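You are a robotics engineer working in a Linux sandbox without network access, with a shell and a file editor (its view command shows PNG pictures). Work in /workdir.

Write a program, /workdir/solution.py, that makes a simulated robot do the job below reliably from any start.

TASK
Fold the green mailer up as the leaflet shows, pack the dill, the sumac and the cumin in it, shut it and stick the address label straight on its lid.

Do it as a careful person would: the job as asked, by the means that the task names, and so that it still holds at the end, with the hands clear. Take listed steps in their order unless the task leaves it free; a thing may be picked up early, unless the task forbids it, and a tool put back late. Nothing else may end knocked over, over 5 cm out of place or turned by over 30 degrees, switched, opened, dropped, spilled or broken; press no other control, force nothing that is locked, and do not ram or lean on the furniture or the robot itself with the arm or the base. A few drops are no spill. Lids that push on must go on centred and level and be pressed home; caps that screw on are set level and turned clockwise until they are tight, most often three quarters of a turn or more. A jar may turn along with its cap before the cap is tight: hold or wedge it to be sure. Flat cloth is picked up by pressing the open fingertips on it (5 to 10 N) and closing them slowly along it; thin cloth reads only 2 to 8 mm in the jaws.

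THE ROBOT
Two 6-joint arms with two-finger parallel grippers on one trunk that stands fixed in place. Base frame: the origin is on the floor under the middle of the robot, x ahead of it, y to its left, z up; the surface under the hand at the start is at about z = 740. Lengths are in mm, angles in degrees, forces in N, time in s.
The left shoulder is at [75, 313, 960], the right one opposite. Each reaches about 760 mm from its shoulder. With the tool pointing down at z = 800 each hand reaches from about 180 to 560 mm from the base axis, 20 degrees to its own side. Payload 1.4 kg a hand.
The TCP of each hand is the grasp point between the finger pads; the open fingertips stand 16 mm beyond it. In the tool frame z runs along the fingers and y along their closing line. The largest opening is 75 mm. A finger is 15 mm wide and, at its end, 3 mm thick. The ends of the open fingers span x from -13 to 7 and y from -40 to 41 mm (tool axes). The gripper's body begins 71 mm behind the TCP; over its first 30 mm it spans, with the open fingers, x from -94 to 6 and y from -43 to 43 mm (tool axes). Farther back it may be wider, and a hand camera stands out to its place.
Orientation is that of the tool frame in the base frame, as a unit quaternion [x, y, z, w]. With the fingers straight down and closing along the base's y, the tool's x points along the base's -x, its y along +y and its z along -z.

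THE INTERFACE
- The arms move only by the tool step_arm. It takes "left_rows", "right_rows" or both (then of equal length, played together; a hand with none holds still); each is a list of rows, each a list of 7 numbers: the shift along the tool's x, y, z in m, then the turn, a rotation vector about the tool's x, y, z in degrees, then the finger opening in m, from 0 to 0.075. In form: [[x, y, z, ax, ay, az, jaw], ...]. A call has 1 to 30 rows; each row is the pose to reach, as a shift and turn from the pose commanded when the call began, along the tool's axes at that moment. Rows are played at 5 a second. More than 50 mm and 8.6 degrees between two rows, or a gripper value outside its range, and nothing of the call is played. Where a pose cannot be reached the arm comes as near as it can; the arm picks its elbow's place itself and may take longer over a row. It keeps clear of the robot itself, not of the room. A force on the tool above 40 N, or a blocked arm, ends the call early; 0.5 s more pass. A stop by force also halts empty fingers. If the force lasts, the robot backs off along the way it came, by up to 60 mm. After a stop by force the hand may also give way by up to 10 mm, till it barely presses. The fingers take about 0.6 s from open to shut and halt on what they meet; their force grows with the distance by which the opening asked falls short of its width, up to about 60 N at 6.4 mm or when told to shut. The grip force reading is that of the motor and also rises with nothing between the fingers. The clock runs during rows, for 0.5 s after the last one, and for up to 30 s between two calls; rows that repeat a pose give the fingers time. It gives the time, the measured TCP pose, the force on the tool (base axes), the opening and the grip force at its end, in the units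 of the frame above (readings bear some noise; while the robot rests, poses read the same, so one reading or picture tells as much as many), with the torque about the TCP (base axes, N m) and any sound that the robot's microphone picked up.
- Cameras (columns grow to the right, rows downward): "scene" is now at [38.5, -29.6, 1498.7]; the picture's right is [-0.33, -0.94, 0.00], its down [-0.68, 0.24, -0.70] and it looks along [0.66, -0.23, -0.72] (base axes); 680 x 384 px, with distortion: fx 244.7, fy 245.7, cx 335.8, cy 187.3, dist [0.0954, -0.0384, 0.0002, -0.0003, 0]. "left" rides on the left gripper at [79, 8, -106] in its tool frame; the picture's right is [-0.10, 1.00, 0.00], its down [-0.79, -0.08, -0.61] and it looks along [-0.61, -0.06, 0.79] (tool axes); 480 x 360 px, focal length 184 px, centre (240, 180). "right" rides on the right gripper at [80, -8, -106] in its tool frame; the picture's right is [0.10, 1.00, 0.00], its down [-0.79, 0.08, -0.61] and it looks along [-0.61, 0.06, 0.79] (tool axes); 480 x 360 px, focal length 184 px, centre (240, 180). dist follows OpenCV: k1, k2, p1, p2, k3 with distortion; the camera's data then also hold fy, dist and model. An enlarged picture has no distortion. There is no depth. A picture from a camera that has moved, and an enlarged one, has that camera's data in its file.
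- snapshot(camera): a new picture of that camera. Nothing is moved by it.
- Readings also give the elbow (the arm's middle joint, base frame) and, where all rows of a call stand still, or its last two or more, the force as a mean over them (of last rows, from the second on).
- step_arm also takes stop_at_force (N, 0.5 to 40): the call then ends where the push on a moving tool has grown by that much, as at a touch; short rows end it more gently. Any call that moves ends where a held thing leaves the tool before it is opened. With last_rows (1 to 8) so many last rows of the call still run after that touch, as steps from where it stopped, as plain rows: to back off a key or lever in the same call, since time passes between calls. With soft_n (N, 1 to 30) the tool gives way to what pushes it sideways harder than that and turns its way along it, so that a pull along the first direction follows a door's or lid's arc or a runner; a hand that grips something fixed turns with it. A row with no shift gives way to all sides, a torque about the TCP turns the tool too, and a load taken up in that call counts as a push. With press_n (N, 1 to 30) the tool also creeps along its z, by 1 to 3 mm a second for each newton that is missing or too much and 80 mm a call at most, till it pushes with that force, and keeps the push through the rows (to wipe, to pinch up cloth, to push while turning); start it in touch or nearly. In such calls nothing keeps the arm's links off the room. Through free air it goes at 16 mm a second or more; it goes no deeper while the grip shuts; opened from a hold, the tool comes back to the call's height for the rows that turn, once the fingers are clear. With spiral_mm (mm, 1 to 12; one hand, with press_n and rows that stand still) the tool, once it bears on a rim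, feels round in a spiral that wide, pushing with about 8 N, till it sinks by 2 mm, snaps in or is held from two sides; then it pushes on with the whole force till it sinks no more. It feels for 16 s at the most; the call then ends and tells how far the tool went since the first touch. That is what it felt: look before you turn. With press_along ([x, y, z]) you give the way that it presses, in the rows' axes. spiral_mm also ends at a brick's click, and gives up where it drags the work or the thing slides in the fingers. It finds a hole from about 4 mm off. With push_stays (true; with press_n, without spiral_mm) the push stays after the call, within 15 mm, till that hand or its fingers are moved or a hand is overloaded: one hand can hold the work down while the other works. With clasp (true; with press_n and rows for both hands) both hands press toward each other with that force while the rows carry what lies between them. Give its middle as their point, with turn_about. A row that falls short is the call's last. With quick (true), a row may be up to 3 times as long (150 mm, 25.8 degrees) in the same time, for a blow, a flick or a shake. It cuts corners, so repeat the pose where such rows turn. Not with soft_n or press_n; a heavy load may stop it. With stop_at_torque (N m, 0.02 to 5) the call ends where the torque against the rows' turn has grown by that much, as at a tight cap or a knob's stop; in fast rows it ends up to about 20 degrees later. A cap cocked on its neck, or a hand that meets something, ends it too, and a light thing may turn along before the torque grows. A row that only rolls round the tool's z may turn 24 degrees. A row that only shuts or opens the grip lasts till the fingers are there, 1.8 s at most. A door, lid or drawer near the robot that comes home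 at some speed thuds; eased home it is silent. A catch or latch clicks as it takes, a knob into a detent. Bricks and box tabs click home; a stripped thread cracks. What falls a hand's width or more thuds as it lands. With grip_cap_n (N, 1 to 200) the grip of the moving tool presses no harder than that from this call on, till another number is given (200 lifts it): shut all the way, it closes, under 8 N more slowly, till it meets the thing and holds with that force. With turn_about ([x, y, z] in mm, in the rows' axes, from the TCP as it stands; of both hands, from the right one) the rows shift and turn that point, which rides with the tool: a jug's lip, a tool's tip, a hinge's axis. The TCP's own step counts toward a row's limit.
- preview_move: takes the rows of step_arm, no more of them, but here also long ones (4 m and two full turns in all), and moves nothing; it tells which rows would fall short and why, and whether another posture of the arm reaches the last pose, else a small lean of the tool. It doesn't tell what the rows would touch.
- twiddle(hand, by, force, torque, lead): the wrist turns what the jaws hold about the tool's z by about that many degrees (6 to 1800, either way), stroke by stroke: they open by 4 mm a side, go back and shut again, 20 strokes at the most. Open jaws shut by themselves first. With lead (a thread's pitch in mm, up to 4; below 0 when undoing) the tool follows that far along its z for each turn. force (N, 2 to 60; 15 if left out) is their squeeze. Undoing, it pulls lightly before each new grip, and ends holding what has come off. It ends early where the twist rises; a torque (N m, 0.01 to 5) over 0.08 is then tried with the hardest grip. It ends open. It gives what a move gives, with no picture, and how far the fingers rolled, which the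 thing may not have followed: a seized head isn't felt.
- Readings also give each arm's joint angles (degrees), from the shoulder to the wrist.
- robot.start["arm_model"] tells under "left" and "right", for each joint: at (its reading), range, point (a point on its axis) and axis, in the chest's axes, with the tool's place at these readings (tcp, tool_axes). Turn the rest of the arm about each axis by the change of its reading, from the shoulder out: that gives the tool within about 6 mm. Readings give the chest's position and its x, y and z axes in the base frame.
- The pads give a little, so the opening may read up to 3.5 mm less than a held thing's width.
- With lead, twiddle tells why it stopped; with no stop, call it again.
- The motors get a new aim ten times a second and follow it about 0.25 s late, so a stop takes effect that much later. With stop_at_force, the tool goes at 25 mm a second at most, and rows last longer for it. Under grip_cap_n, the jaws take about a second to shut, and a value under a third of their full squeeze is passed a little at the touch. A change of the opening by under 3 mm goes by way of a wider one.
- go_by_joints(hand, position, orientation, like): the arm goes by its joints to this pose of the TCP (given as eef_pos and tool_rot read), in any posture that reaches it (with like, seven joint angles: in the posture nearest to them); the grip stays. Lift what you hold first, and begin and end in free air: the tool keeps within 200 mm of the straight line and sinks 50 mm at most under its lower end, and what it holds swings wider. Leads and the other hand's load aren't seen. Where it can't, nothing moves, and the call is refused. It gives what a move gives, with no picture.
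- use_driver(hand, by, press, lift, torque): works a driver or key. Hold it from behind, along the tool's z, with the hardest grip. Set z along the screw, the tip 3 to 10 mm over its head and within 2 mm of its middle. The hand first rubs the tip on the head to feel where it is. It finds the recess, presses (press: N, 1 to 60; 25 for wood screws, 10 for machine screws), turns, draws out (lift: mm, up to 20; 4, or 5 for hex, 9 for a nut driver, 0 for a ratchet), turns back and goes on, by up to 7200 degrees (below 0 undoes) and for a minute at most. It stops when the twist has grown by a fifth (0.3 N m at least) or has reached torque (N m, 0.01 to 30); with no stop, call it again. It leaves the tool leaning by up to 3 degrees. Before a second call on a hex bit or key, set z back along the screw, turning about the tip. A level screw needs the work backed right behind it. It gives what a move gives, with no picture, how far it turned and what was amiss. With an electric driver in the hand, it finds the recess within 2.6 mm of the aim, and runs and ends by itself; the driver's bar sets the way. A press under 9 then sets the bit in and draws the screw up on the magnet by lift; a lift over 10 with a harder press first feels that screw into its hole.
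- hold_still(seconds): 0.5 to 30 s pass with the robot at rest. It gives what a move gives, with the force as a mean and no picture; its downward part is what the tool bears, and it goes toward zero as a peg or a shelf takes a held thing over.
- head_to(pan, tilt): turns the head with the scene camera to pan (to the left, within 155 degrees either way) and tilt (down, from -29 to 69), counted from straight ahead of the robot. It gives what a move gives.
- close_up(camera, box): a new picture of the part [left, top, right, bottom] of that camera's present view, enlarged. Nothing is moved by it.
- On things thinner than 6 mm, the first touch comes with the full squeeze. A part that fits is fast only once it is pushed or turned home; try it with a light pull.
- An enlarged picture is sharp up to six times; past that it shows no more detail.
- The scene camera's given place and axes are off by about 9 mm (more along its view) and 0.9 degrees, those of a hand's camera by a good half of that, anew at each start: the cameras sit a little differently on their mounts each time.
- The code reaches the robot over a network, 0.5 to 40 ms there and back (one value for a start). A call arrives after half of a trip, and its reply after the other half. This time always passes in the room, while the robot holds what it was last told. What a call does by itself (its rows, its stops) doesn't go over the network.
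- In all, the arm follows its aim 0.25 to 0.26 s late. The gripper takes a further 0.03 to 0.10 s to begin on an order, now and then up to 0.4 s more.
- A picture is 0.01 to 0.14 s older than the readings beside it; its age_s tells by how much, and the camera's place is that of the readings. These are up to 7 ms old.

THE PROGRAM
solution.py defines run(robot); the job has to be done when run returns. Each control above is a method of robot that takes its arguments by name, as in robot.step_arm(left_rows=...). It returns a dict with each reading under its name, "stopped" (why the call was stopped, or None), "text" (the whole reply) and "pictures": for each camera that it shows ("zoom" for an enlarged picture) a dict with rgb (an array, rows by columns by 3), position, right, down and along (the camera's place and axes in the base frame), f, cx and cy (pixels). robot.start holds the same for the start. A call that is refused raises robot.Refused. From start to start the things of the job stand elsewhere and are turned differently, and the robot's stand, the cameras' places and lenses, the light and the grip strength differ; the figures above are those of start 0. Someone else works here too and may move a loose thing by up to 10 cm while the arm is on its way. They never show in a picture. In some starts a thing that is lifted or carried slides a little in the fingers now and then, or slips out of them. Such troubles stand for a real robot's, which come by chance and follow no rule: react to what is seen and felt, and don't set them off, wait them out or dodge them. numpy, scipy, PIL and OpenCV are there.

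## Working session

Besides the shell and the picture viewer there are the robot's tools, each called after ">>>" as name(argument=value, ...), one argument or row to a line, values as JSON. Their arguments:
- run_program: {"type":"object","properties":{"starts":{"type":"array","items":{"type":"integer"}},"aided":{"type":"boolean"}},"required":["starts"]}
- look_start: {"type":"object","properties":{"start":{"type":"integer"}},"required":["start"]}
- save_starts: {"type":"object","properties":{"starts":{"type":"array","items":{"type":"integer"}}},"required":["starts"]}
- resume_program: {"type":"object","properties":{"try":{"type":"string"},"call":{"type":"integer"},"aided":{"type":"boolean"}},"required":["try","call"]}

Start 0 reads:
clock: 0.0
left_eef_pos: [237.1, 483.3, 1007.1]
left_tool_rot: [-0.004, 1.0, 0.001, -0.004]
left_wrist_force: [0.6, 0.3, 0.2]
left_torque: [-0.02, 0.01, -0.01]
left_opening: 75.1
left_grip_force: 0.1
left_joint angles: [-39.4, 3.8, 0.0, 94.5, 82.0, 90.4, -38.9]
left_elbow: [88.3, 325.3, 1223.9]
right_eef_pos: [322.8, -90.9, 956.8]
right_tool_rot: [-0.006, 1.0, 0.0, 0.004]
right_wrist_force: [-0.3, -0.7, 0.0]
right_torque: [0.02, 0.01, 0.01]
right_opening: 74.7
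right_grip_force: 0.0
right_joint angles: [34.4, 21.7, 0.0, 83.9, 74.0, 90.2, 33.7]
right_elbow: [156.2, -235.4, 1204.2]
chest position: [0.0, -0.0, 960.2]
chest axes: [[1.0, 0.0004, 0.0], [-0.0004, 1.0, 0.0], [0.0, 0.0, 1.0]]
head pan, tilt: [-19.3, 45.8]
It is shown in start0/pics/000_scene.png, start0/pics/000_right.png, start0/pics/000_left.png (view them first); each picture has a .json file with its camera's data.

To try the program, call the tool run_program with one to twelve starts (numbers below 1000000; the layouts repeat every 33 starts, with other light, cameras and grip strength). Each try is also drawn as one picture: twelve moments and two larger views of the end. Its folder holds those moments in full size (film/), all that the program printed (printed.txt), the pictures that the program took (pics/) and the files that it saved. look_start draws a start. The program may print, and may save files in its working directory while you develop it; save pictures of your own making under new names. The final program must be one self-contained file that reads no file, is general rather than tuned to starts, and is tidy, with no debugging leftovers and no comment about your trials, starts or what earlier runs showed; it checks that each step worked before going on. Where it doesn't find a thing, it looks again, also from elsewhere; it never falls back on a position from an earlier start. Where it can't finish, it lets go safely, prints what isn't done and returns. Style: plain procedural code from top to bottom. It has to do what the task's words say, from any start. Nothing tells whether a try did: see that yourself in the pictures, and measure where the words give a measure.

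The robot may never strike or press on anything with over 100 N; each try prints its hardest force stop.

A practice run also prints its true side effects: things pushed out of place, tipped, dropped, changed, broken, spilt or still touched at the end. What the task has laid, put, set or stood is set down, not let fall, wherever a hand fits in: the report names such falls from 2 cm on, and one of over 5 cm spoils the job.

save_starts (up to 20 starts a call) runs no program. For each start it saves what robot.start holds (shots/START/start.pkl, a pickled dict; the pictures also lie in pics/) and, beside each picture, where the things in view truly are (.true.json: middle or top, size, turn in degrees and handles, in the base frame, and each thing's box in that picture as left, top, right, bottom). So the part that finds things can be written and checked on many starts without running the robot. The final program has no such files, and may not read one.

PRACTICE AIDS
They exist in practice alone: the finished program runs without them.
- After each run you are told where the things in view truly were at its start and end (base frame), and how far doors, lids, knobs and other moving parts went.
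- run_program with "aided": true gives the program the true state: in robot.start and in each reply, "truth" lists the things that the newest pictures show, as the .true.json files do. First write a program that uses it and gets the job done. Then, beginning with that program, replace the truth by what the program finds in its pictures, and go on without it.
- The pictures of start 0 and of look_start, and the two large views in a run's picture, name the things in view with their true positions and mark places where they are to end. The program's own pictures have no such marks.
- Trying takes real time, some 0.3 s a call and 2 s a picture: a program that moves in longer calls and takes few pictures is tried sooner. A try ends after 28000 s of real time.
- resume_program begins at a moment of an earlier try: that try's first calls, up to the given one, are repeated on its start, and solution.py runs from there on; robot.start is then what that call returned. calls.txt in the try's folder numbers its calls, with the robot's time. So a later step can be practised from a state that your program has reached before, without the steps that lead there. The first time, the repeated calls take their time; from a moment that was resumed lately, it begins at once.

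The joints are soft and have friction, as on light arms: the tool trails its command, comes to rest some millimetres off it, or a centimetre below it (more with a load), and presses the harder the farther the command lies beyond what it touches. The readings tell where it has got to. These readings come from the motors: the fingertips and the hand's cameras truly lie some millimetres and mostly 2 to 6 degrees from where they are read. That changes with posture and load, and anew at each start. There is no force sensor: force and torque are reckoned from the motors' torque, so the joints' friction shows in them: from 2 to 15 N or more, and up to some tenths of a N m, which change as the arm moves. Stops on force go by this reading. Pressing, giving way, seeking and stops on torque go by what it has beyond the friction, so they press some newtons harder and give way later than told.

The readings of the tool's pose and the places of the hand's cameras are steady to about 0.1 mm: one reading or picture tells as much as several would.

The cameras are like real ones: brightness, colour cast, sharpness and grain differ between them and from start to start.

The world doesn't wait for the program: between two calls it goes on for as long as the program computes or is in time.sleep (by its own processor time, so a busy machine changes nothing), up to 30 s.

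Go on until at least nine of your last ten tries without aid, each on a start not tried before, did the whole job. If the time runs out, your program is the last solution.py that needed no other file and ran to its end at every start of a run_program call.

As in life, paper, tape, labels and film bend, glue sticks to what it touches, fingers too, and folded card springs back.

```bash
cd /workdir; ls -laR . | head -50; cat start0/pics/*.json
```

```text
.:
total 16
drwxr-xr-x  4 agent agent 4096 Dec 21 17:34 .
drwxr-xr-x 22 root  root  4096 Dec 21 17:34 ..
drwxr-xr-x  2 agent agent 4096 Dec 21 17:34 pics
drwxr-xr-x  3 agent agent 4096 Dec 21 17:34 start0

./pics:
total 8
drwxr-xr-x 2 agent agent 4096 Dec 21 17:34 .
drwxr-xr-x 4 agent agent 4096 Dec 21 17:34 ..

./start0:
total 12
drwxr-xr-x 3 agent agent 4096 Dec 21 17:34 .
drwxr-xr-x 4 agent agent 4096 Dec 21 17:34 ..
drwxr-xr-x 2 agent agent 4096 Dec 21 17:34 pics

./start0/pics:
total 788
drwxr-xr-x 2 agent agent   4096 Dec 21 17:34 .
drwxr-xr-x 3 agent agent   4096 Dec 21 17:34 ..
-rw-r--r-- 1 agent agent    194 Jan  1  1970 000_left.json
-rw-r--r-- 1 agent agent 229782 Jan  1  1970 000_left.png
-rw-r--r-- 1 agent agent    193 Jan  1  1970 000_right.json
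-rw-r--r-- 1 agent agent 235348 Jan  1  1970 000_right.png
-rw-r--r-- 1 agent agent    274 Jan  1  1970 000_scene.json
-rw-r--r-- 1 agent agent 312199 Jan  1  1970 000_scene.png
{"position": [159.3, 489.6, 1114.8], "right": [0.0887, 0.996, 0.002], "down": [0.7935, -0.0718, 0.6044], "along": [0.6022, -0.052, -0.7967], "f": 184.1, "cx": 240.0, "cy": 180.0, "age_s": 0.041}{"position": [241.6, -99.5, 1060.9], "right": [-0.1095, 0.994, 0.0009], "down": [0.7813, 0.0855, 0.6184], "along": [0.6145, 0.0685, -0.786], "f": 184.1, "cx": 240.0, "cy": 180.0, "age_s": 0.03}{"position": [38.5, -29.6, 1498.7], "right": [-0.3303, -0.9439, 0.0], "down": [-0.6771, 0.237, -0.6967], "along": [0.6576, -0.2301, -0.7173], "f": 244.7, "cx": 335.8, "cy": 187.3, "fy": 245.7, "dist": [0.0954, -0.0384, 0.0002, -0.0003, 0], "model": "radial", "age_s": 0.015}
```

View /workdir/start0/pics/000_scene.png

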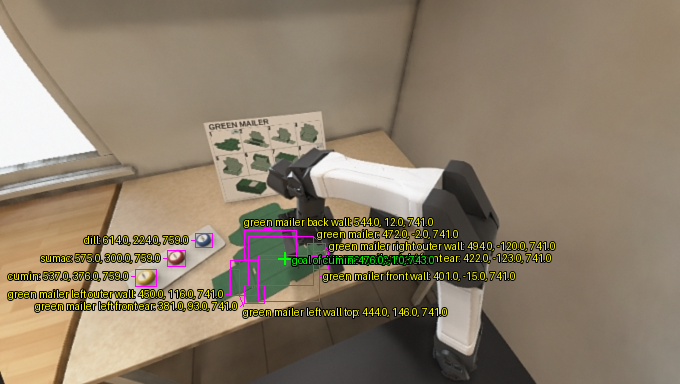

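View /workdir/start0/pics/000_right.png

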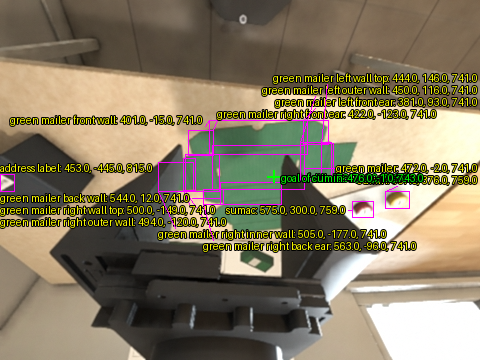

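View /workdir/start0/pics/000_left.png

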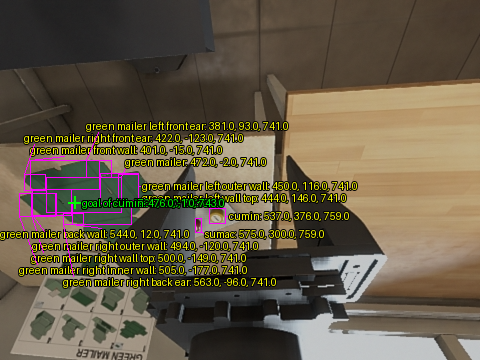

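>>> save_starts(
  starts=[0,1,2,3,4,5,6,7,8,9,10,11,12,13,14,15,16,17,18,19],
)

```text
shots/0: start.pkl, pics/000_scene.true.json, pics/000_right.true.json, pics/000_left.true.json
shots/1: start.pkl, pics/000_scene.true.json, pics/000_right.true.json, pics/000_left.true.json
shots/2: start.pkl, pics/000_scene.true.json, pics/000_right.true.json, pics/000_left.true.json
shots/3: start.pkl, pics/000_scene.true.json, pics/000_right.true.json, pics/000_left.true.json
shots/4: start.pkl, pics/000_scene.true.json, pics/000_right.true.json, pics/000_left.true.json
shots/5: start.pkl, pics/000_scene.true.json, pics/000_right.true.json, pics/000_left.true.json
shots/6: start.pkl, pics/000_scene.true.json, pics/000_right.true.json, pics/000_left.true.json
shots/7: start.pkl, pics/000_scene.true.json, pics/000_right.true.json, pics/000_left.true.json
shots/8: start.pkl, pics/000_scene.true.json, pics/000_right.true.json, pics/000_left.true.json
shots/9: start.pkl, pics/000_scene.true.json, pics/000_right.true.json, pics/000_left.true.json
shots/10: start.pkl, pics/000_scene.true.json, pics/000_right.true.json, pics/000_left.true.json
shots/11: start.pkl, pics/000_scene.true.json, pics/000_right.true.json, pics/000_left.true.json
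shots/12: start.pkl, pics/000_scene.true.json, pics/000_right.true.json, pics/000_left.true.json
shots/13: start.pkl, pics/000_scene.true.json, pics/000_right.true.json, pics/000_left.true.json
shots/14: start.pkl, pics/000_scene.true.json, pics/000_right.true.json, pics/000_left.true.json
shots/15: start.pkl, pics/000_scene.true.json, pics/000_right.true.json, pics/000_left.true.json
shots/16: start.pkl, pics/000_scene.true.json, pics/000_right.true.json, pics/000_left.true.json
shots/17: start.pkl, pics/000_scene.true.json, pics/000_right.true.json, pics/000_left.true.json
shots/18: start.pkl, pics/000_scene.true.json, pics/000_right.true.json, pics/000_left.true.json
shots/19: start.pkl, pics/000_scene.true.json, pics/000_right.true.json, pics/000_left.true.json
```

>>> look_start(
  start=1,
)

```text
clock: 0.0
left_eef_pos: [254.9, 591.1, 956.3]
left_tool_rot: [-0.005, 1.0, 0.005, 0.0]
left_wrist_force: [-0.1, 0.0, -0.1]
left_torque: [-0.02, -0.02, -0.02]
left_opening: 75.0
left_grip_force: 0.0
left_joint angles: [-50.5, 22.9, 0.0, 82.4, 74.3, 90.4, -49.9]
left_elbow: [137.8, 395.1, 1203.1]
right_eef_pos: [296.1, -398.9, 954.4]
right_tool_rot: [0.006, 1.0, -0.002, -0.004]
right_wrist_force: [0.7, -0.4, 0.9]
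right_torque: [0.0, 0.0, 0.03]
right_opening: 74.9
right_grip_force: 0.1
right_joint angles: [-19.3, 6.1, 0.0, 104.0, 70.3, 90.4, -18.7]
right_elbow: [103.2, -312.4, 1222.2]
chest position: [-0.0, -0.1, 959.9]
chest axes: [[1.0, 0.0, 0.0], [0.0, 1.0, 0.0], [0.0, 0.0, 1.0]]
head pan, tilt: [-0.4, 68.8]
pictures: runs/002_start1/pics/000_scene.png, runs/002_start1/pics/000_right.png, runs/002_start1/pics/000_left.png
```

>>> save_starts(
  starts=[20,21,22,23,24,25,26,27,28,29,30,31,32],
)

```text
shots/20: start.pkl, pics/000_scene.true.json, pics/000_right.true.json, pics/000_left.true.json
shots/21: start.pkl, pics/000_scene.true.json, pics/000_right.true.json, pics/000_left.true.json
shots/22: start.pkl, pics/000_scene.true.json, pics/000_right.true.json, pics/000_left.true.json
shots/23: start.pkl, pics/000_scene.true.json, pics/000_right.true.json, pics/000_left.true.json
shots/24: start.pkl, pics/000_scene.true.json, pics/000_right.true.json, pics/000_left.true.json
shots/25: start.pkl, pics/000_scene.true.json, pics/000_right.true.json, pics/000_left.true.json
shots/26: start.pkl, pics/000_scene.true.json, pics/000_right.true.json, pics/000_left.true.json
shots/27: start.pkl, pics/000_scene.true.json, pics/000_right.true.json, pics/000_left.true.json
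shots/28: start.pkl, pics/000_scene.true.json, pics/000_right.true.json, pics/000_left.true.json
shots/29: start.pkl, pics/000_scene.true.json, pics/000_right.true.json, pics/000_left.true.json
shots/30: start.pkl, pics/000_scene.true.json, pics/000_right.true.json, pics/000_left.true.json
shots/31: start.pkl, pics/000_scene.true.json, pics/000_right.true.json, pics/000_left.true.json
shots/32: start.pkl, pics/000_scene.true.json, pics/000_right.true.json, pics/000_left.true.json
```

```bash
cd /workdir; ls shots/0 shots/0/pics; cat shots/0/pics/000_scene.true.json; echo; cat shots/0/pics/000_right.true.json; echo; python3 -c "
import pickle
s=pickle.load(open('shots/0/start.pkl','rb'))
for k,v in s.items():
    if k!='pictures': print(k,':',v)
    else:
        for c,p in v.items(): print(c,{a:(b if a!='rgb' else b.shape) for a,b in p.items()})
"; nproc; free -g; python3 -V; pip list 2>/dev/null
```

```text
shots/0:
pics
start.pkl

shots/0/pics:
000_left.json
000_left.png
000_left.true.json
000_right.json
000_right.png
000_right.true.json
000_scene.json
000_scene.png
000_scene.true.json
{"time_s": 0.0, "things": [{"name": "green mailer", "centre": [472.0, -2.0, 741.0], "size": [186.0, 93.0, 3.0], "yaw": -79.0, "tilt": 0, "foot_top_z": [740.0, 743.0], "box": [248, 236, 313, 285]}, {"name": "dill", "centre": [614.0, 224.0, 759.0], "size": [42.0, 42.0, 22.0], "yaw": 27.0, "tilt": 0, "foot_top_z": [748.0, 770.0], "box": [195, 233, 212, 247]}, {"name": "green mailer inside", "top": [476.0, -1.0, 743.0], "size": [142.0, 66.0], "yaw": -79.0}, {"name": "sumac", "centre": [575.0, 300.0, 759.0], "size": [42.0, 42.0, 22.0], "yaw": 27.0, "tilt": 0, "foot_top_z": [748.0, 770.0], "box": [167, 250, 185, 266]}, {"name": "cumin", "centre": [537.0, 376.0, 759.0], "size": [42.0, 42.0, 22.0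], "yaw": 27.0, "tilt": 0, "foot_top_z": [748.0, 770.0], "box": [135, 269, 156, 286]}, {"name": "address label", "centre": [453.0, -445.0, 815.0], "size": [50.0, 70.0, 0.0], "yaw": -58.0, "tilt": 0, "foot_top_z": [815.0, 816.0]}, {"name": "green mailer front wall", "centre": [401.0, -15.0, 741.0], "moves": "turns", "axis": [-0.19, 0.98, 0.0], "pivot": [426.0, -10.0, 741.0], "now": 0.0, "shut_open": [90.0, 0.0], "box": [258, 255, 319, 301]}, {"name": "green mailer right front ear", "centre": [422.0, -123.0, 741.0], "handles": [[429.0, -137.0, 741.0]], "moves": "turns", "axis": [-0.98, -0.19, 0.0], "pivot": [416.0, -104.0, 741.0], "now": -0.0, "shut_open": [90.0, 0.0], "box": [313, 251, 328, 269]}, {"name": "green mailer right outer wall", "centre": [494.0, -120.0, 741.0], "moves": "turns", "axis": [-0.98, -0.19, 0.0], "pivot": [489.0, -93.0, 741.0], "now": -0.0, "shut_open": [90.0, 0.0], "box": [307, 243, 325, 256]}, {"name": "green mailer left front ear", "centre": [381.0, 93.0, 741.0], "handles": [[382.0, 108.0, 741.0]], "moves": "turns", "axis": [0.98, 0.19, 0.0], "pivot": [383.0, 73.0, 741.0], "now": -0.0, "shut_open": [90.0, 0.0], "box": [244, 285, 264, 303]}, {"name": "green mailer right wall top", "centre": [500.0, -149.0, 741.0], "moves": "turns", "axis": [-0.98, -0.19, 0.0], "pivot": [499.0, -145.0, 741.0], "now": -0.0, "shut_open": [90.0, 0.0]}, {"name": "green mailer right inner wall", "centre": [505.0, -177.0, 741.0], "handles": [[509.0, -195.0, 741.0]], "moves": "turns", "axis": [-0.98, -0.19, 0.0], "pivot": [501.0, -152.0, 741.0], "now": 0.0, "shut_open": [90.0, 0.0]}, {"name": "green mailer left outer wall", "centre": [450.0, 116.0, 741.0], "moves": "turns", "axis": [0.98, 0.19, 0.0], "pivot": [455.0, 90.0, 741.0], "now": -0.0, "shut_open": [90.0, 0.0], "box":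 [230, 260, 257, 295]}, {"name": "green mailer back wall", "centre": [544.0, 12.0, 741.0], "moves": "turns", "axis": [0.19, -0.98, 0.0], "pivot": [518.0, 7.0, 741.0], "now": -0.0, "shut_open": [90.0, 0.0], "box": [244, 230, 296, 259]}, {"name": "green mailer right back ear", "centre": [563.0, -96.0, 741.0], "handles": [[562.0, -111.0, 741.0]], "moves": "turns", "axis": [-0.98, -0.19, 0.0], "pivot": [561.0, -76.0, 741.0], "now": 0.0, "shut_open": [90.0, 0.0]}, {"name": "green mailer left wall top", "centre": [444.0, 146.0, 741.0], "moves": "turns", "axis": [0.98, 0.19, 0.0], "pivot": [445.0, 142.0, 741.0], "now": -0.0, "shut_open": [90.0, 0.0], "box": [229, 269, 239, 295]}]}
{"time_s": 0.0, "things": [{"name": "green mailer", "centre": [472.0, -2.0, 741.0], "size": [186.0, 93.0, 3.0], "yaw": -79.0, "tilt": 0, "foot_top_z": [740.0, 743.0], "box": [212, 145, 304, 189]}, {"name": "dill", "centre": [614.0, 224.0, 759.0], "size": [42.0, 42.0, 22.0], "yaw": 27.0, "tilt": 0, "foot_top_z": [748.0, 770.0]}, {"name": "green mailer inside", "top": [476.0, -1.0, 743.0], "size": [142.0, 66.0], "yaw": -79.0}, {"name": "sumac", "centre": [575.0, 300.0, 759.0], "size": [42.0, 42.0, 22.0], "yaw": 27.0, "tilt": 0, "foot_top_z": [748.0, 770.0], "box": [352, 201, 373, 217]}, {"name": "cumin", "centre": [537.0, 376.0, 759.0], "size": [42.0, 42.0, 22.0], "yaw": 27.0, "tilt": 0, "foot_top_z": [748.0, 770.0], "box": [385, 191, 409, 208]}, {"name": "address label", "centre": [453.0, -445.0, 815.0], "size": [50.0, 70.0, 0.0], "yaw": -58.0, "tilt": 0, "foot_top_z": [815.0, 816.0], "box": [0, 174, 14, 191]}, {"name": "green mailer front wall", "centre": [401.0, -15.0, 741.0], "moves": "turns", "axis": [-0.19, 0.98, 0.0], "pivot": [426.0, -10.0, 741.0], "now": 0.0, "shut_open": [90.0, 0.0], "box": [209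, 120, 307, 154]}, {"name": "green mailer right front ear", "centre": [422.0, -123.0, 741.0], "handles": [[429.0, -137.0, 741.0]], "moves": "turns", "axis": [-0.98, -0.19, 0.0], "pivot": [416.0, -104.0, 741.0], "now": -0.0, "shut_open": [90.0, 0.0], "box": [188, 130, 213, 155]}, {"name": "green mailer right outer wall", "centre": [494.0, -120.0, 741.0], "moves": "turns", "axis": [-0.98, -0.19, 0.0], "pivot": [489.0, -93.0, 741.0], "now": -0.0, "shut_open": [90.0, 0.0], "box": [185, 154, 219, 191]}, {"name": "green mailer left front ear", "centre": [381.0, 93.0, 741.0], "handles": [[382.0, 108.0, 741.0]], "moves": "turns", "axis": [0.98, 0.19, 0.0], "pivot": [383.0, 73.0, 741.0], "now": -0.0, "shut_open": [90.0, 0.0], "box": [303, 120, 328, 144]}, {"name": "green mailer right wall top", "centre": [500.0, -149.0, 741.0], "moves": "turns", "axis": [-0.98, -0.19, 0.0], "pivot": [499.0, -145.0, 741.0], "now": -0.0, "shut_open": [90.0, 0.0], "box": [183, 158, 195, 190]}, {"name": "green mailer right inner wall", "centre": [505.0, -177.0, 741.0], "handles": [[509.0, -195.0, 741.0]], "moves": "turns", "axis": [-0.98, -0.19, 0.0], "pivot": [501.0, -152.0, 741.0], "now": 0.0, "shut_open": [90.0, 0.0], "box": [158, 162, 193, 191]}, {"name": "green mailer left outer wall", "centre": [450.0, 116.0, 741.0], "moves": "turns", "axis": [0.98, 0.19, 0.0], "pivot": [455.0, 90.0, 741.0], "now": -0.0, "shut_open": [90.0, 0.0], "box": [300, 142, 331, 180]}, {"name": "green mailer back wall", "centre": [544.0, 12.0, 741.0], "moves": "turns", "axis": [0.19, -0.98, 0.0], "pivot": [518.0, 7.0, 741.0], "now": -0.0, "shut_open": [90.0, 0.0], "box": [220, 182, 281, 204]}, {"name": "green mailer right back ear", "centre": [563.0, -96.0, 741.0], "handles": [[562.0, -111.0, 741.0]], "moves": "turns", "axis":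 [-0.98, -0.19, 0.0], "pivot": [561.0, -76.0, 741.0], "now": 0.0, "shut_open": [90.0, 0.0], "box": [203, 189, 223, 204]}, {"name": "green mailer left wall top", "centre": [444.0, 146.0, 741.0], "moves": "turns", "axis": [0.98, 0.19, 0.0], "pivot": [445.0, 142.0, 741.0], "now": -0.0, "shut_open": [90.0, 0.0], "box": [321, 143, 333, 177]}]}
stopped : None
text : clock: 0.0
left_eef_pos: [237.1, 483.3, 1007.1]
left_tool_rot: [-0.004, 1.0, 0.001, -0.004]
left_wrist_force: [0.6, 0.3, 0.2]
left_torque: [-0.02, 0.01, -0.01]
left_opening: 75.1
left_grip_force: 0.1
left_joint angles: [-39.4, 3.8, 0.0, 94.5, 82.0, 90.4, -38.9]
left_elbow: [88.3, 325.3, 1223.9]
right_eef_pos: [322.8, -90.9, 956.8]
right_tool_rot: [-0.006, 1.0, 0.0, 0.004]
right_wrist_force: [-0.3, -0.7, 0.0]
right_torque: [0.02, 0.01, 0.01]
right_opening: 74.7
right_grip_force: 0.0
right_joint angles: [34.4, 21.7, 0.0, 83.9, 74.0, 90.2, 33.7]
right_elbow: [156.2, -235.4, 1204.2]
chest position: [0.0, -0.0, 960.2]
chest axes: [[1.0, 0.0004, 0.0], [-0.0004, 1.0, 0.0], [0.0, 0.0, 1.0]]
head pan, tilt: [-19.3, 45.8]
clock : 0.0
left_eef_pos : [237.1, 483.3, 1007.1]
left_tool_rot : [-0.004, 1.0, 0.001, -0.004]
left_wrist_force : [0.6, 0.3, 0.2]
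left_torque : [-0.02, 0.01, -0.01]
left_opening : 75.1
left_grip_force : 0.1
left_joint angles : [-39.4, 3.8, 0.0, 94.5, 82.0, 90.4, -38.9]
left_elbow : [88.3, 325.3, 1223.9]
right_eef_pos : [322.8, -90.9, 956.8]
right_tool_rot : [-0.006, 1.0, 0.0, 0.004]
right_wrist_force : [-0.3, -0.7, 0.0]
right_torque : [0.02, 0.01, 0.01]
right_opening : 74.7
right_grip_force : 0.0
right_joint angles : [34.4, 21.7, 0.0, 83.9, 74.0, 90.2, 33.7]
right_elbow : [156.2, -235.4, 1204.2]
chest position : [0.0, -0.0, 960.2]
chest axes : [[1.0, 0.0004, 0.0], [-0.0004, 1.0, 0.0], [0.0, 0.0, 1.0]]
head pan, tilt : [-19.3, 45.8]
scene {'position': array([  38.5,  -29.6, 1498.7]), 'right': array([-0.3303, -0.9439,  0.    ]), 'down': array([-0.6771,  0.237 , -0.6967]), 'along': array([ 0.6576, -0.2301, -0.7173]), 'f': 244.7, 'cx': 335.8, 'cy': 187.3, 'fy': 245.7, 'dist': array([ 0.0954, -0.0384,  0.0002, -0.0003,  0.    ]), 'model': 'radial', 'age_s': 0.015, 'rgb': (384, 680, 3)}
right {'position': array([ 241.6,  -99.5, 1060.9]), 'right': array([-1.095e-01,  9.940e-01,  9.000e-04]), 'down': array([0.7813, 0.0855, 0.6184]), 'along': array([ 0.6145,  0.0685, -0.786 ]), 'f': 184.1, 'cx': 240.0, 'cy': 180.0, 'age_s': 0.03, 'rgb': (360, 480, 3)}
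left {'position': array([ 159.3,  489.6, 1114.8]), 'right': array([0.0887, 0.996 , 0.002 ]), 'down': array([ 0.7935, -0.0718,  0.6044]), 'along': array([ 0.6022, -0.052 , -0.7967]), 'f': 184.1, 'cx': 240.0, 'cy': 180.0, 'age_s': 0.041, 'rgb': (360, 480, 3)}
arm_model : {'left': {'at': [-39.44, 3.85, 0.0, 94.51, 81.97, 90.39, -38.92], 'range': [[-148.0, 173.0], [-88.0, 118.0], [0.0, 0.0], [2.0, 175.0], [-88.0, 88.0], [2.0, 178.0], [-118.0, 118.0]], 'point': [[60.0, 300.0, -40.9], [75.5, 312.7, 0.0], [75.5, 312.7, 0.0], [89.1, 323.9, 263.4], [283.1, 483.5, 287.2], [313.3, 508.3, 213.0], [282.4, 483.3, 177.9]], 'axis': [[0.0, 0.0, -1.0], [-0.6353, 0.7723, 0.0], [0.0, 0.0, 0.0], [-0.6353, 0.7723, 0.0], [-0.6353, 0.7723, 0.0], [0.7723, 0.6352, -0.0056], [0.0086, -0.0016, 1.0]], 'slides': [False, False, False, False, False, False, False], 'tcp': [237.3, 483.1, 47.3], 'tool_axes': [[-0.9999, -0.0091, 0.0086], [-0.009, 1.0, 0.0017], [-0.0086, 0.0016, -1.0]]}, 'right': {'at': [34.43, 21.66, 0.0, 83.88, 74.04, 90.24, 33.74], 'range': [[-148.0, 173.0], [-88.0, 118.0], [0.0, 0.0], [2.0, 175.0], [-88.0, 88.0], [2.0, 178.0], [-118.0, 118.0]], 'point': [[60.0, -300.0, -40.9], [76.5, -288.7, 0.0], [76.5, -288.7, 0.0], [156.9, -233.6, 245.4], [364.8, -91.0, 237.5], [397.8, -68.4, 163.8], [365.6, -90.7, 128.2]], 'axis': [[0.0, 0.0, 1.0], [-0.5654, 0.8248, 0.0], [0.0, 0.0, 0.0], [-0.5654, 0.8248, 0.0], [-0.5654, 0.8248, 0.0], [-0.8248, -0.5654, -0.0074], [0.0084, 0.0007, -1.0]], 'slides': [False, False, False, False, False, False, False], 'tcp': [322.7, -91.1, -3.1], 'tool_axes': [[-0.9999, -0.012, -0.0084], [-0.012, 0.9999, 0.0006], [0.0084, 0.0007, -1.0]]}}
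2
               total        used        free      shared  buff/cache   available
Mem:               3           0           3           0           0           3
Swap:              0           0           0
Python 3.13.15
```

View /workdir/runs/002_start1/pics/000_scene.png

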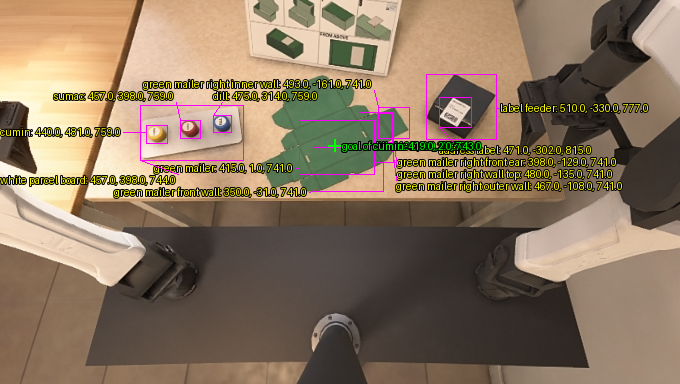

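```bash
cd /workdir; cat > solution.py <<'EOF'
import numpy as np
def run(robot):
    r = robot.head_to(pan=0, tilt=45)
    print(r['text'])
    print(r.keys())
    r = robot.snapshot(camera='scene')
    print(r['text'])
    r = robot.close_up(camera='scene', box=[230,90,410,210])
    print(r['text'], {k:(v if k!='rgb' else v.shape) for k,v in r['pictures']['zoom'].items()})
    r = robot.close_up(camera='scene', box=[240,100,325,160])
    r = robot.close_up(camera='scene', box=[315,100,400,160])
    r = robot.close_up(camera='scene', box=[240,140,325,200])
    r = robot.close_up(camera='scene', box=[315,140,400,200])
    r = robot.head_to(pan=0, tilt=62)
    r = robot.close_up(camera='scene', box=[250,100,430,240])
    r = robot.close_up(camera='scene', box=[410,90,520,180])
    r = robot.close_up(camera='scene', box=[120,120,260,210])
EOF
```

```text
(no output)
```

>>> run_program(
  starts=[1],
  aided=true,
)

```text
start 1: the program ran to its end; ended at 3 s after 11 calls; force stops 0; side effects: none; picture: runs/004_start1/film.png
truly, at the start (base frame, mm): green mailer middle [415.0, 1.0, 741.0], turned -64.0 degrees; dill middle [475.0, 314.0, 759.0], turned 12.0 degrees; green mailer inside top [419.0, 2.0, 743.0], turned -64.0 degrees; sumac middle [457.0, 398.0, 759.0], turned 12.0 degrees; cumin middle [440.0, 481.0, 759.0], turned 12.0 degrees; address label middle [471.0, -302.0, 815.0], turned -126.0 degrees; label feeder middle [510.0, -330.0, 777.0], turned -126.0 degrees; white parcel board middle [457.0, 398.0, 744.0], turned 12.0 degrees; green mailer right front ear middle [398.0, -129.0, 741.0], turned to -0.0 degrees (shut 90.0, open 0.0); green mailer right inner wall middle [493.0, -161.0, 741.0], turned to 0.0 degrees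 (shut 90.0, open 0.0); green mailer right wall top middle [480.0, -135.0, 741.0], turned to -0.0 degrees (shut 90.0, open 0.0); green mailer right outer wall middle [467.0, -108.0, 741.0], turned to -0.0 degrees (shut 90.0, open 0.0); green mailer front wall middle [350.0, -31.0, 741.0], turned to 0.0 degrees (shut 90.0, open 0.0)
truly, at the end (base frame, mm): green mailer middle [415.0, 1.0, 741.0], turned -64.0 degrees; dill middle [475.0, 314.0, 759.0], turned 12.0 degrees; green mailer inside top [419.0, 2.0, 743.0], turned -64.0 degrees; sumac middle [457.0, 398.0, 759.0], turned 12.0 degrees; cumin middle [440.0, 481.0, 759.0], turned 12.0 degrees; address label middle [471.0, -302.0, 815.0], turned -126.0 degrees; label feeder middle [510.0, -330.0, 777.0], turned -126.0 degrees; white parcel board middle [457.0, 398.0, 744.0], turned 12.0 degrees; green mailer right front ear middle [398.0, -129.0, 741.0], turned to -0.0 degrees (shut 90.0, open 0.0); green mailer right inner wall middle [493.0, -161.0, 741.0], turned to 0.0 degrees (shut 90.0, open 0.0); green mailer right wall top middle [480.0, -135.0, 741.0], turned to -0.0 degrees (shut 90.0, open 0.0); green mailer right outer wall middle [467.0, -108.0, 741.0], turned to -0.0 degrees (shut 90.0, open 0.0); green mailer front wall middle [350.0, -31.0, 741.0], turned to 0.0 degrees (shut 90.0, open 0.0)
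truly, parts that move: green mailer right front ear turns from 90 (shut) to 0 (open) degrees: -0 at the start, -0 to -0 on the way, -0 at the end; green mailer right inner wall turns from 90 (shut) to 0 (open) degrees: 0 at the start, 0 to 0 on the way, 0 at the end; green mailer right wall top turns from 90 (shut) to 0 (open) degrees: -0 at the start, -0 to -0 on the way, -0 at the end; green mailer right outer wall turns from 90 (shut) to 0 (open) degrees: -0 at the start, -0 to -0 on the way, -0 at the end; green mailer front wall turns from 90 (shut) to 0 (open) degrees: 0 at the start, 0 to 0 on the way, 0 at the end
clock: 1.3
left_eef_pos: [254.8, 591.2, 956.3]
left_tool_rot: [-0.005, 1.0, 0.005, 0.0]
left_wrist_force: [0.2, 0.5, 0.0]
left_torque: [0.0, 0.0, 0.0]
left_opening: 75.0
left_grip_force: 0.1
left_joint angles: [-50.5, 22.9, 0.0, 82.4, 74.3, 90.4, -49.9]
left_elbow: [137.8, 395.1, 1203.1]
right_eef_pos: [296.0, -399.0, 954.4]
right_tool_rot: [0.006, 1.0, -0.002, -0.005]
right_wrist_force: [0.3, -0.4, -0.1]
right_torque: [-0.02, -0.03, -0.01]
right_opening: 74.9
right_grip_force: 0.1
right_joint angles: [-19.4, 6.1, 0.0, 104.0, 70.3, 90.4, -18.7]
right_elbow: [103.2, -312.4, 1222.2]
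chest position: [-0.0, -0.1, 959.9]
chest axes: [[1.0, 0.0, 0.0], [0.0, 1.0, 0.0], [0.0, 0.0, 1.0]]
head pan, tilt: [0.0, 45.1]
dict_keys(['stopped', 'text', 'clock', 'left_eef_pos', 'left_tool_rot', 'left_wrist_force', 'left_torque', 'left_opening', 'left_grip_force', 'left_joint angles', 'left_elbow', 'right_eef_pos', 'right_tool_rot', 'right_wrist_force', 'right_torque', 'right_opening', 'right_grip_force', 'right_joint angles', 'right_elbow', 'chest position', 'chest axes', 'head pan, tilt', 'truth', 'pictures'])
taken
3.25 times; it has an f, cx and cy of its own {'position': array([ 4.4300e+01, -1.0000e-01,  1.4998e+03]), 'right': array([-5.e-04, -1.e+00,  0.e+00]), 'down': array([-7.084e-01,  3.000e-04, -7.058e-01]), 'along': array([ 7.058e-01, -3.000e-04, -7.084e-01]), 'f': 975.4, 'cx': 389.9, 'cy': 311.5, 'age_s': 0.129, 'rgb': (385, 680, 3)}
```

```bash
cd /workdir; ls -R runs/004_start1; cat runs/004_start1/calls.txt; pip list 2>/dev/null | head; python3 -c "import cv2, scipy, numpy; print(cv2.__version__, scipy.__version__, numpy.__version__)"; python3 -c "import matplotlib; print(matplotlib.__version__)"; python3 -c "import mujoco"
```

```text
runs/004_start1:
calls.txt
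film
film.png
pics
printed.txt
solution.py

runs/004_start1/film:
00_0s.png
01_0s.png
02_0s.png
03_1s.png
04_1s.png
05_1s.png
06_1s.png
07_1s.png
08_1s.png
09_3s.png
10_3s.png
11_3s.png

runs/004_start1/pics:
000_left.json
000_left.png
000_right.json
000_right.png
000_scene.json
000_scene.png
002_scene.json
002_scene.png
003_zoom.json
003_zoom.png
004_zoom.json
004_zoom.png
005_zoom.json
005_zoom.png
006_zoom.json
006_zoom.png
007_zoom.json
007_zoom.png
009_zoom.json
009_zoom.png
010_zoom.json
010_zoom.png
011_zoom.json
011_zoom.png
1 1.3 s head_to
2 1.3 s snapshot
3 1.4 s close_up
4 1.4 s close_up
5 1.4 s close_up
6 1.4 s close_up
7 1.5 s close_up
8 2.7 s head_to
9 2.7 s close_up
10 2.7 s close_up
11 2.8 s close_up
4.12.0 1.16.1 2.3.5Traceback (most recent call last):
  File "<string>", line 1, in <module>
    import matplotlib; print(matplotlib.__version__)
    ^^^^^^^^^^^^^^^^^
ModuleNotFoundError: No module named 'matplotlib'
```

View /workdir/runs/004_start1/pics/003_zoom.png

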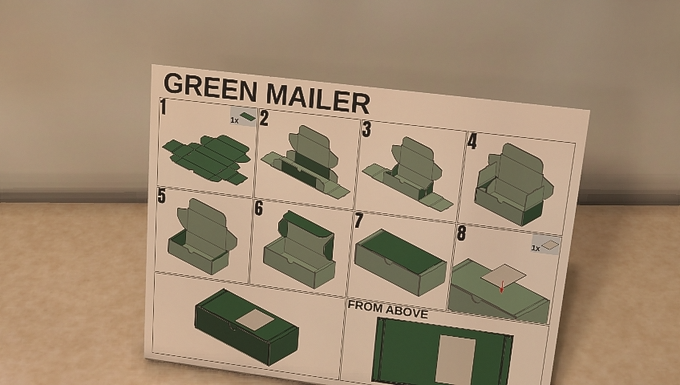

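View /workdir/runs/004_start1/pics/009_zoom.png

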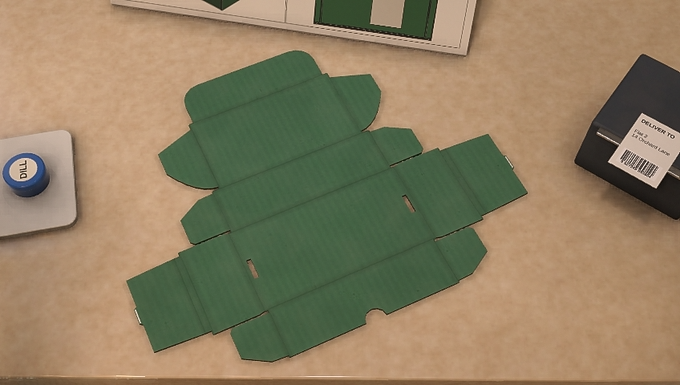

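View /workdir/runs/004_start1/pics/010_zoom.png

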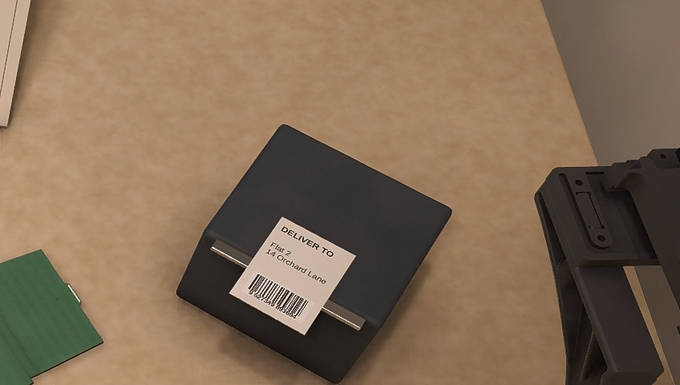

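View /workdir/runs/004_start1/film.png

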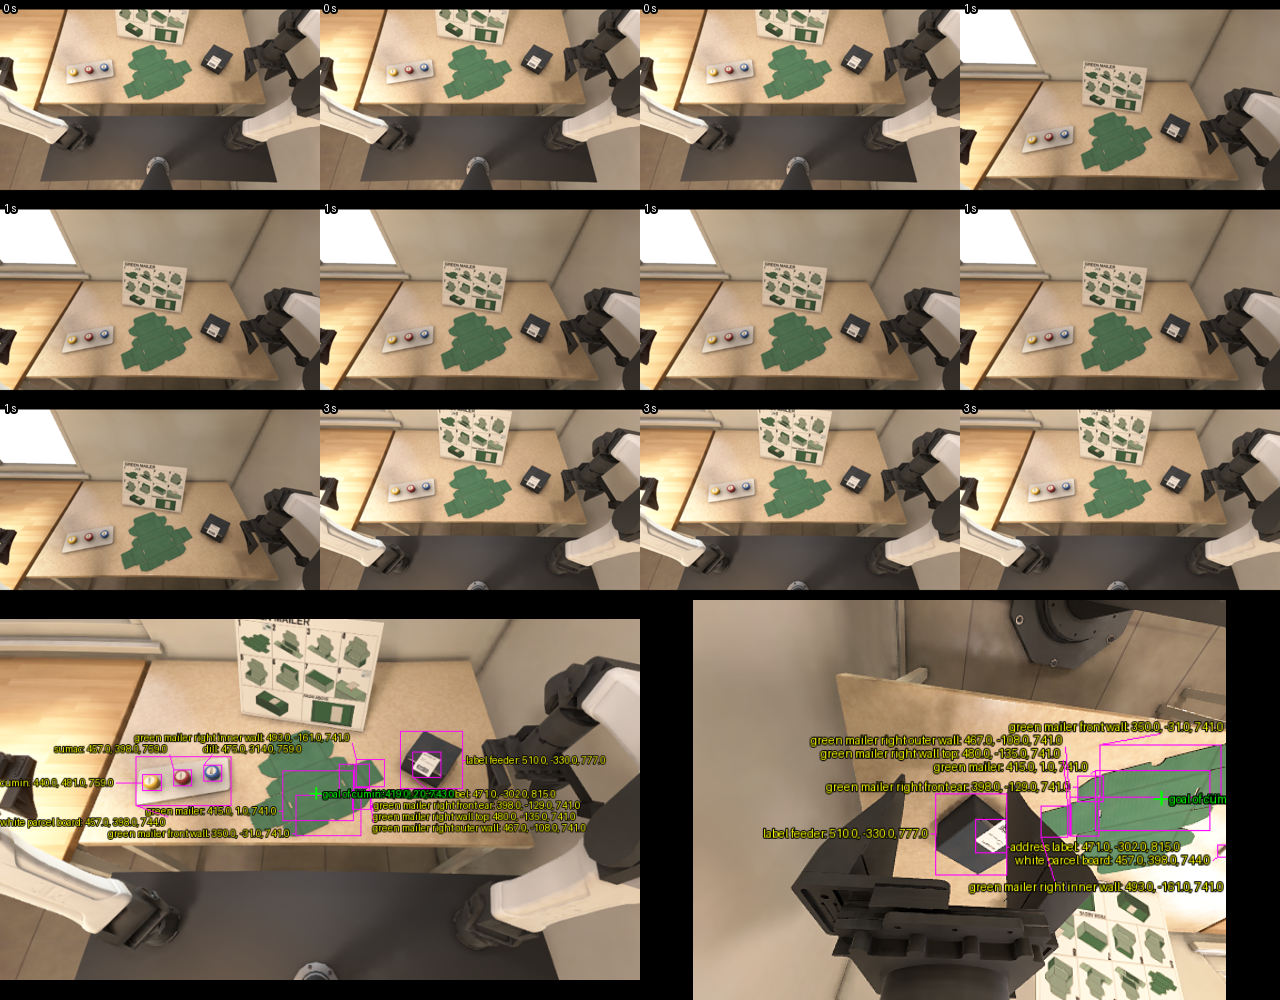

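View /workdir/runs/004_start1/pics/004_zoom.png

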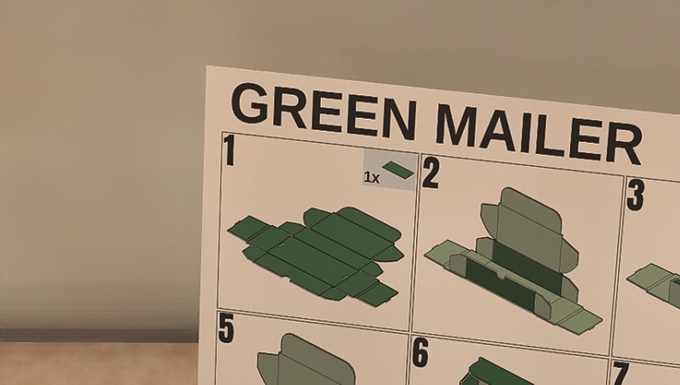

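View /workdir/runs/004_start1/pics/005_zoom.png

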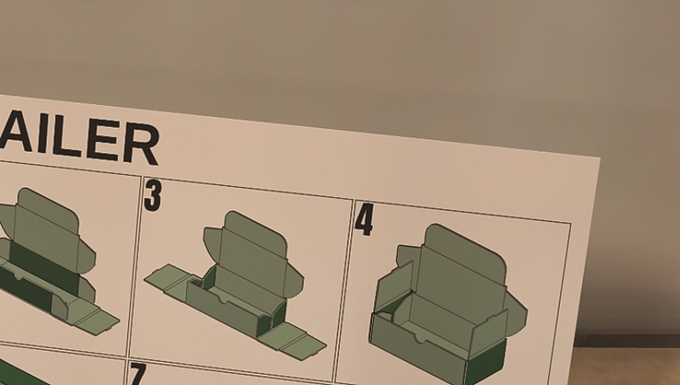

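View /workdir/runs/004_start1/pics/006_zoom.png

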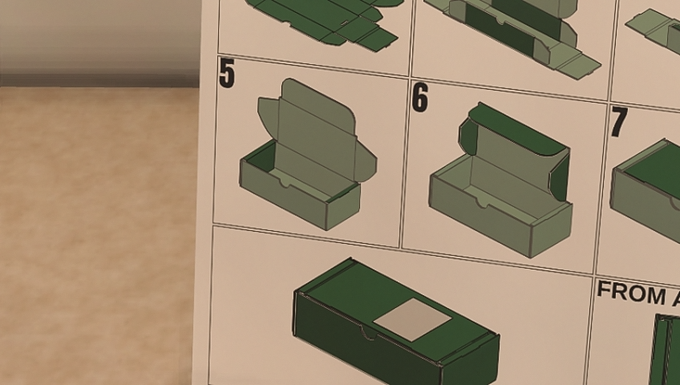

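View /workdir/runs/004_start1/pics/007_zoom.png

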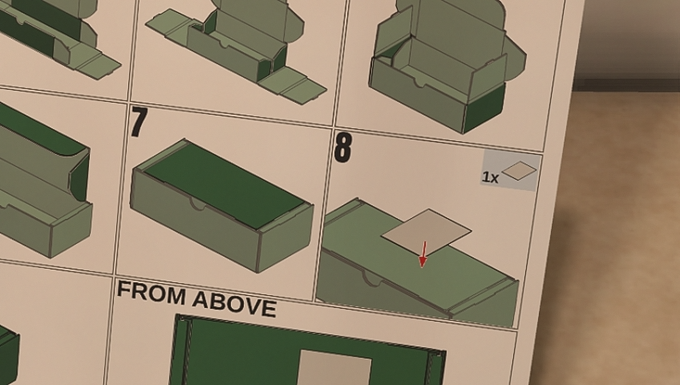

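```bash
cd /workdir; python3 - <<'EOF'
import json,glob
for s in range(33):
    T={}
    for f in glob.glob(f'shots/{s}/pics/*.true.json'):
        for t in json.load(open(f))['things']: T[t['name']]=t
    def g(n):
        t=T.get(n)
        return (tuple(int(x) for x in t['centre']),int(t['yaw']),tuple(int(x) for x in t['size'])) if t else None
    print(s,'M',g('green mailer'),'D',g('dill'),'S',(g('sumac') or [0])[0],'C',(g('cumin') or [0])[0],'L',g('address label'), [n for n in T if 'mailer' not in n and n not in('dill','sumac','cumin','address label')])
EOF
```

```text
0 M ((472, -2, 741), -79, (186, 93, 3)) D ((614, 224, 759), 27, (42, 42, 22)) S (575, 300, 759) C (537, 376, 759) L ((453, -445, 815), -58, (50, 70, 0)) []
1 M ((415, 1, 741), -64, (186, 93, 3)) D ((475, 314, 759), 12, (42, 42, 22)) S (457, 398, 759) C (440, 481, 759) L ((471, -302, 815), -126, (50, 70, 0)) ['label feeder', 'white parcel board']
2 M ((452, 48, 741), -96, (186, 93, 3)) D ((434, 388, 759), -18, (42, 42, 22)) S (461, 469, 759) C (488, 550, 759) L ((457, -256, 815), -95, (50, 70, 0)) ['label feeder', 'white parcel board']
3 M ((336, 95, 741), -74, (186, 93, 3)) D ((396, 424, 759), -106, (42, 42, 22)) S (478, 401, 759) C (560, 378, 759) L ((379, -282, 815), -56, (50, 70, 0)) []
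4 M ((406, -50, 741), -122, (186, 93, 3)) D ((711, 281, 759), 89, (42, 42, 22)) S (626, 283, 759) C (541, 285, 759) L ((399, -415, 815), -78, (50, 70, 0)) []
5 M ((457, -36, 741), -120, (186, 93, 3)) D ((524, 291, 759), -60, (42, 42, 22)) S (598, 334, 759) C (671, 376, 759) L ((562, -326, 815), -113, (50, 70, 0)) ['label feeder']
6 M ((372, 68, 741), -97, (186, 93, 3)) D ((363, 353, 759), -73, (42, 42, 22)) S (444, 378, 759) C (525, 403, 759) L ((371, -300, 815), -117, (50, 70, 0)) []
7 M ((402, -9, 741), -94, (186, 93, 3)) D ((488, 413, 759), 138, (42, 42, 22)) S (431, 349, 759) C (375, 286, 759) L ((459, -262, 815), -124, (50, 70, 0)) ['white parcel board', 'label feeder']
8 M ((390, 27, 741), -102, (186, 93, 3)) D ((483, 314, 759), 19, (42, 42, 22)) S (456, 395, 759) C (429, 475, 759) L ((384, -281, 815), -103, (50, 70, 0)) ['white parcel board']
9 M ((484, -56, 741), -73, (186, 93, 3)) D ((530, 229, 759), -35, (42, 42, 22)) S (579, 298, 759) C (627, 368, 759) L ((537, -377, 815), -69, (50, 70, 0)) []
10 M ((415, 108, 741), -115, (186, 93, 3)) D ((508, 541, 759), -169, (42, 42, 22)) S (525, 457, 759) C (542, 374, 759) L ((494, -193, 815), -95, (50, 70, 0)) []
11 M ((463, -112, 741), -114, (186, 93, 3)) D ((664, 326, 759), 73, (42, 42, 22)) S (583, 351, 759) C (501, 375, 759) L ((450, -391, 815), -74, (50, 70, 0)) []
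12 M ((463, 112, 741), -87, (186, 93, 3)) D ((460, 458, 759), -126, (42, 42, 22)) S (530, 408, 759) C (599, 359, 759) L ((460, -213, 815), -82, (50, 70, 0)) ['label feeder', 'white parcel board']
13 M ((477, -70, 741), -75, (186, 93, 3)) D ((552, 459, 759), -123, (42, 42, 22)) S (623, 413, 759) C (694, 366, 759) L ((605, -382, 815), -55, (50, 70, 0)) []
14 M ((464, -53, 741), -83, (186, 93, 3)) D ((593, 280, 759), 66, (42, 42, 22)) S (516, 314, 759) C (438, 349, 759) L ((540, -424, 815), -111, (50, 70, 0)) ['white parcel board']
15 M ((482, 13, 741), -87, (186, 93, 3)) D ((698, 320, 759), 91, (42, 42, 22)) S (613, 318, 759) C (528, 317, 759) L ((556, -420, 815), -63, (50, 70, 0)) []
16 M ((419, -71, 741), -68, (186, 93, 3)) D ((511, 259, 759), 58, (42, 42, 22)) S (439, 304, 759) C (367, 349, 759) L ((433, -364, 815), -80, (50, 70, 0)) []
17 M ((392, -9, 741), -99, (186, 93, 3)) D ((614, 417, 759), 143, (42, 42, 22)) S (563, 350, 759) C (512, 282, 759) L ((498, -358, 815), -106, (50, 70, 0)) []
18 M ((470, -54, 741), -122, (186, 93, 3)) D ((479, 249, 759), 15, (42, 42, 22)) S (456, 330, 759) C (434, 412, 759) L ((458, -417, 815), -54, (50, 70, 0)) ['white parcel board', 'label feeder']
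19 M ((365, -44, 741), -89, (186, 93, 3)) D ((336, 478, 759), -147, (42, 42, 22)) S (382, 406, 759) C (429, 335, 759) L ((399, -329, 815), -109, (50, 70, 0)) []
20 M ((469, 16, 741), -126, (186, 93, 3)) D ((785, 365, 759), 109, (42, 42, 22)) S (705, 337, 759) C (625, 309, 759) L ((450, -345, 815), -93, (50, 70, 0)) []
21 M ((365, -27, 741), -81, (186, 93, 3)) D ((560, 285, 759), 77, (42, 42, 22)) S (477, 305, 759) C (394, 325, 759) L ((395, -344, 815), -117, (50, 70, 0)) []
22 M ((349, -31, 741), -88, (186, 93, 3)) D ((517, 376, 759), 141, (42, 42, 22)) S (464, 310, 759) C (411, 244, 759) L ((337, -440, 815), -98, (50, 70, 0)) []
23 M ((456, -11, 741), -63, (186, 93, 3)) D ((450, 377, 759), -90, (42, 42, 22)) S (535, 377, 759) C (620, 377, 759) L ((484, -342, 815), -112, (50, 70, 0)) ['label feeder', 'white parcel board']
24 M ((351, -79, 741), -71, (186, 93, 3)) D ((586, 331, 759), 87, (42, 42, 22)) S (501, 335, 759) C (416, 339, 759) L ((344, -428, 815), -62, (50, 70, 0)) []
25 M ((454, 94, 741), -85, (186, 93, 3)) D ((505, 513, 759), -143, (42, 42, 22)) S (556, 445, 759) C (608, 378, 759) L ((525, -287, 815), -60, (50, 70, 0)) []
26 M ((467, 72, 741), -79, (186, 93, 3)) D ((546, 499, 759), -156, (42, 42, 22)) S (580, 422, 759) C (615, 344, 759) L ((535, -222, 815), -118, (50, 70, 0)) ['label feeder']
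27 M ((412, 40, 741), -95, (186, 93, 3)) D ((583, 469, 759), 109, (42, 42, 22)) S (503, 441, 759) C (422, 414, 759) L ((474, -328, 815), -94, (50, 70, 0)) ['label feeder', 'white parcel board']
28 M ((459, 6, 741), -76, (186, 93, 3)) D ((435, 444, 759), -163, (42, 42, 22)) S (461, 363, 759) C (486, 282, 759) L ((432, -369, 815), -103, (50, 70, 0)) ['label feeder', 'white parcel board']
29 M ((489, -116, 741), -79, (186, 93, 3)) D ((466, 304, 759), -129, (42, 42, 22)) S (532, 251, 759) C (599, 198, 759) L ((617, -435, 815), -53, (50, 70, 0)) []
30 M ((367, 7, 741), -97, (186, 93, 3)) D ((466, 280, 759), -10, (42, 42, 22)) S (481, 364, 759) C (496, 447, 759) L ((342, -341, 815), -59, (50, 70, 0)) ['label feeder', 'white parcel board']
31 M ((471, 36, 741), -81, (186, 93, 3)) D ((409, 362, 759), -104, (42, 42, 22)) S (492, 342, 759) C (574, 322, 759) L ((486, -340, 815), -119, (50, 70, 0)) []
32 M ((445, 21, 741), -105, (186, 93, 3)) D ((554, 424, 759), 117, (42, 42, 22)) S (479, 385, 759) C (403, 346, 759) L ((546, -288, 815), -124, (50, 70, 0)) ['label feeder', 'white parcel board']
```

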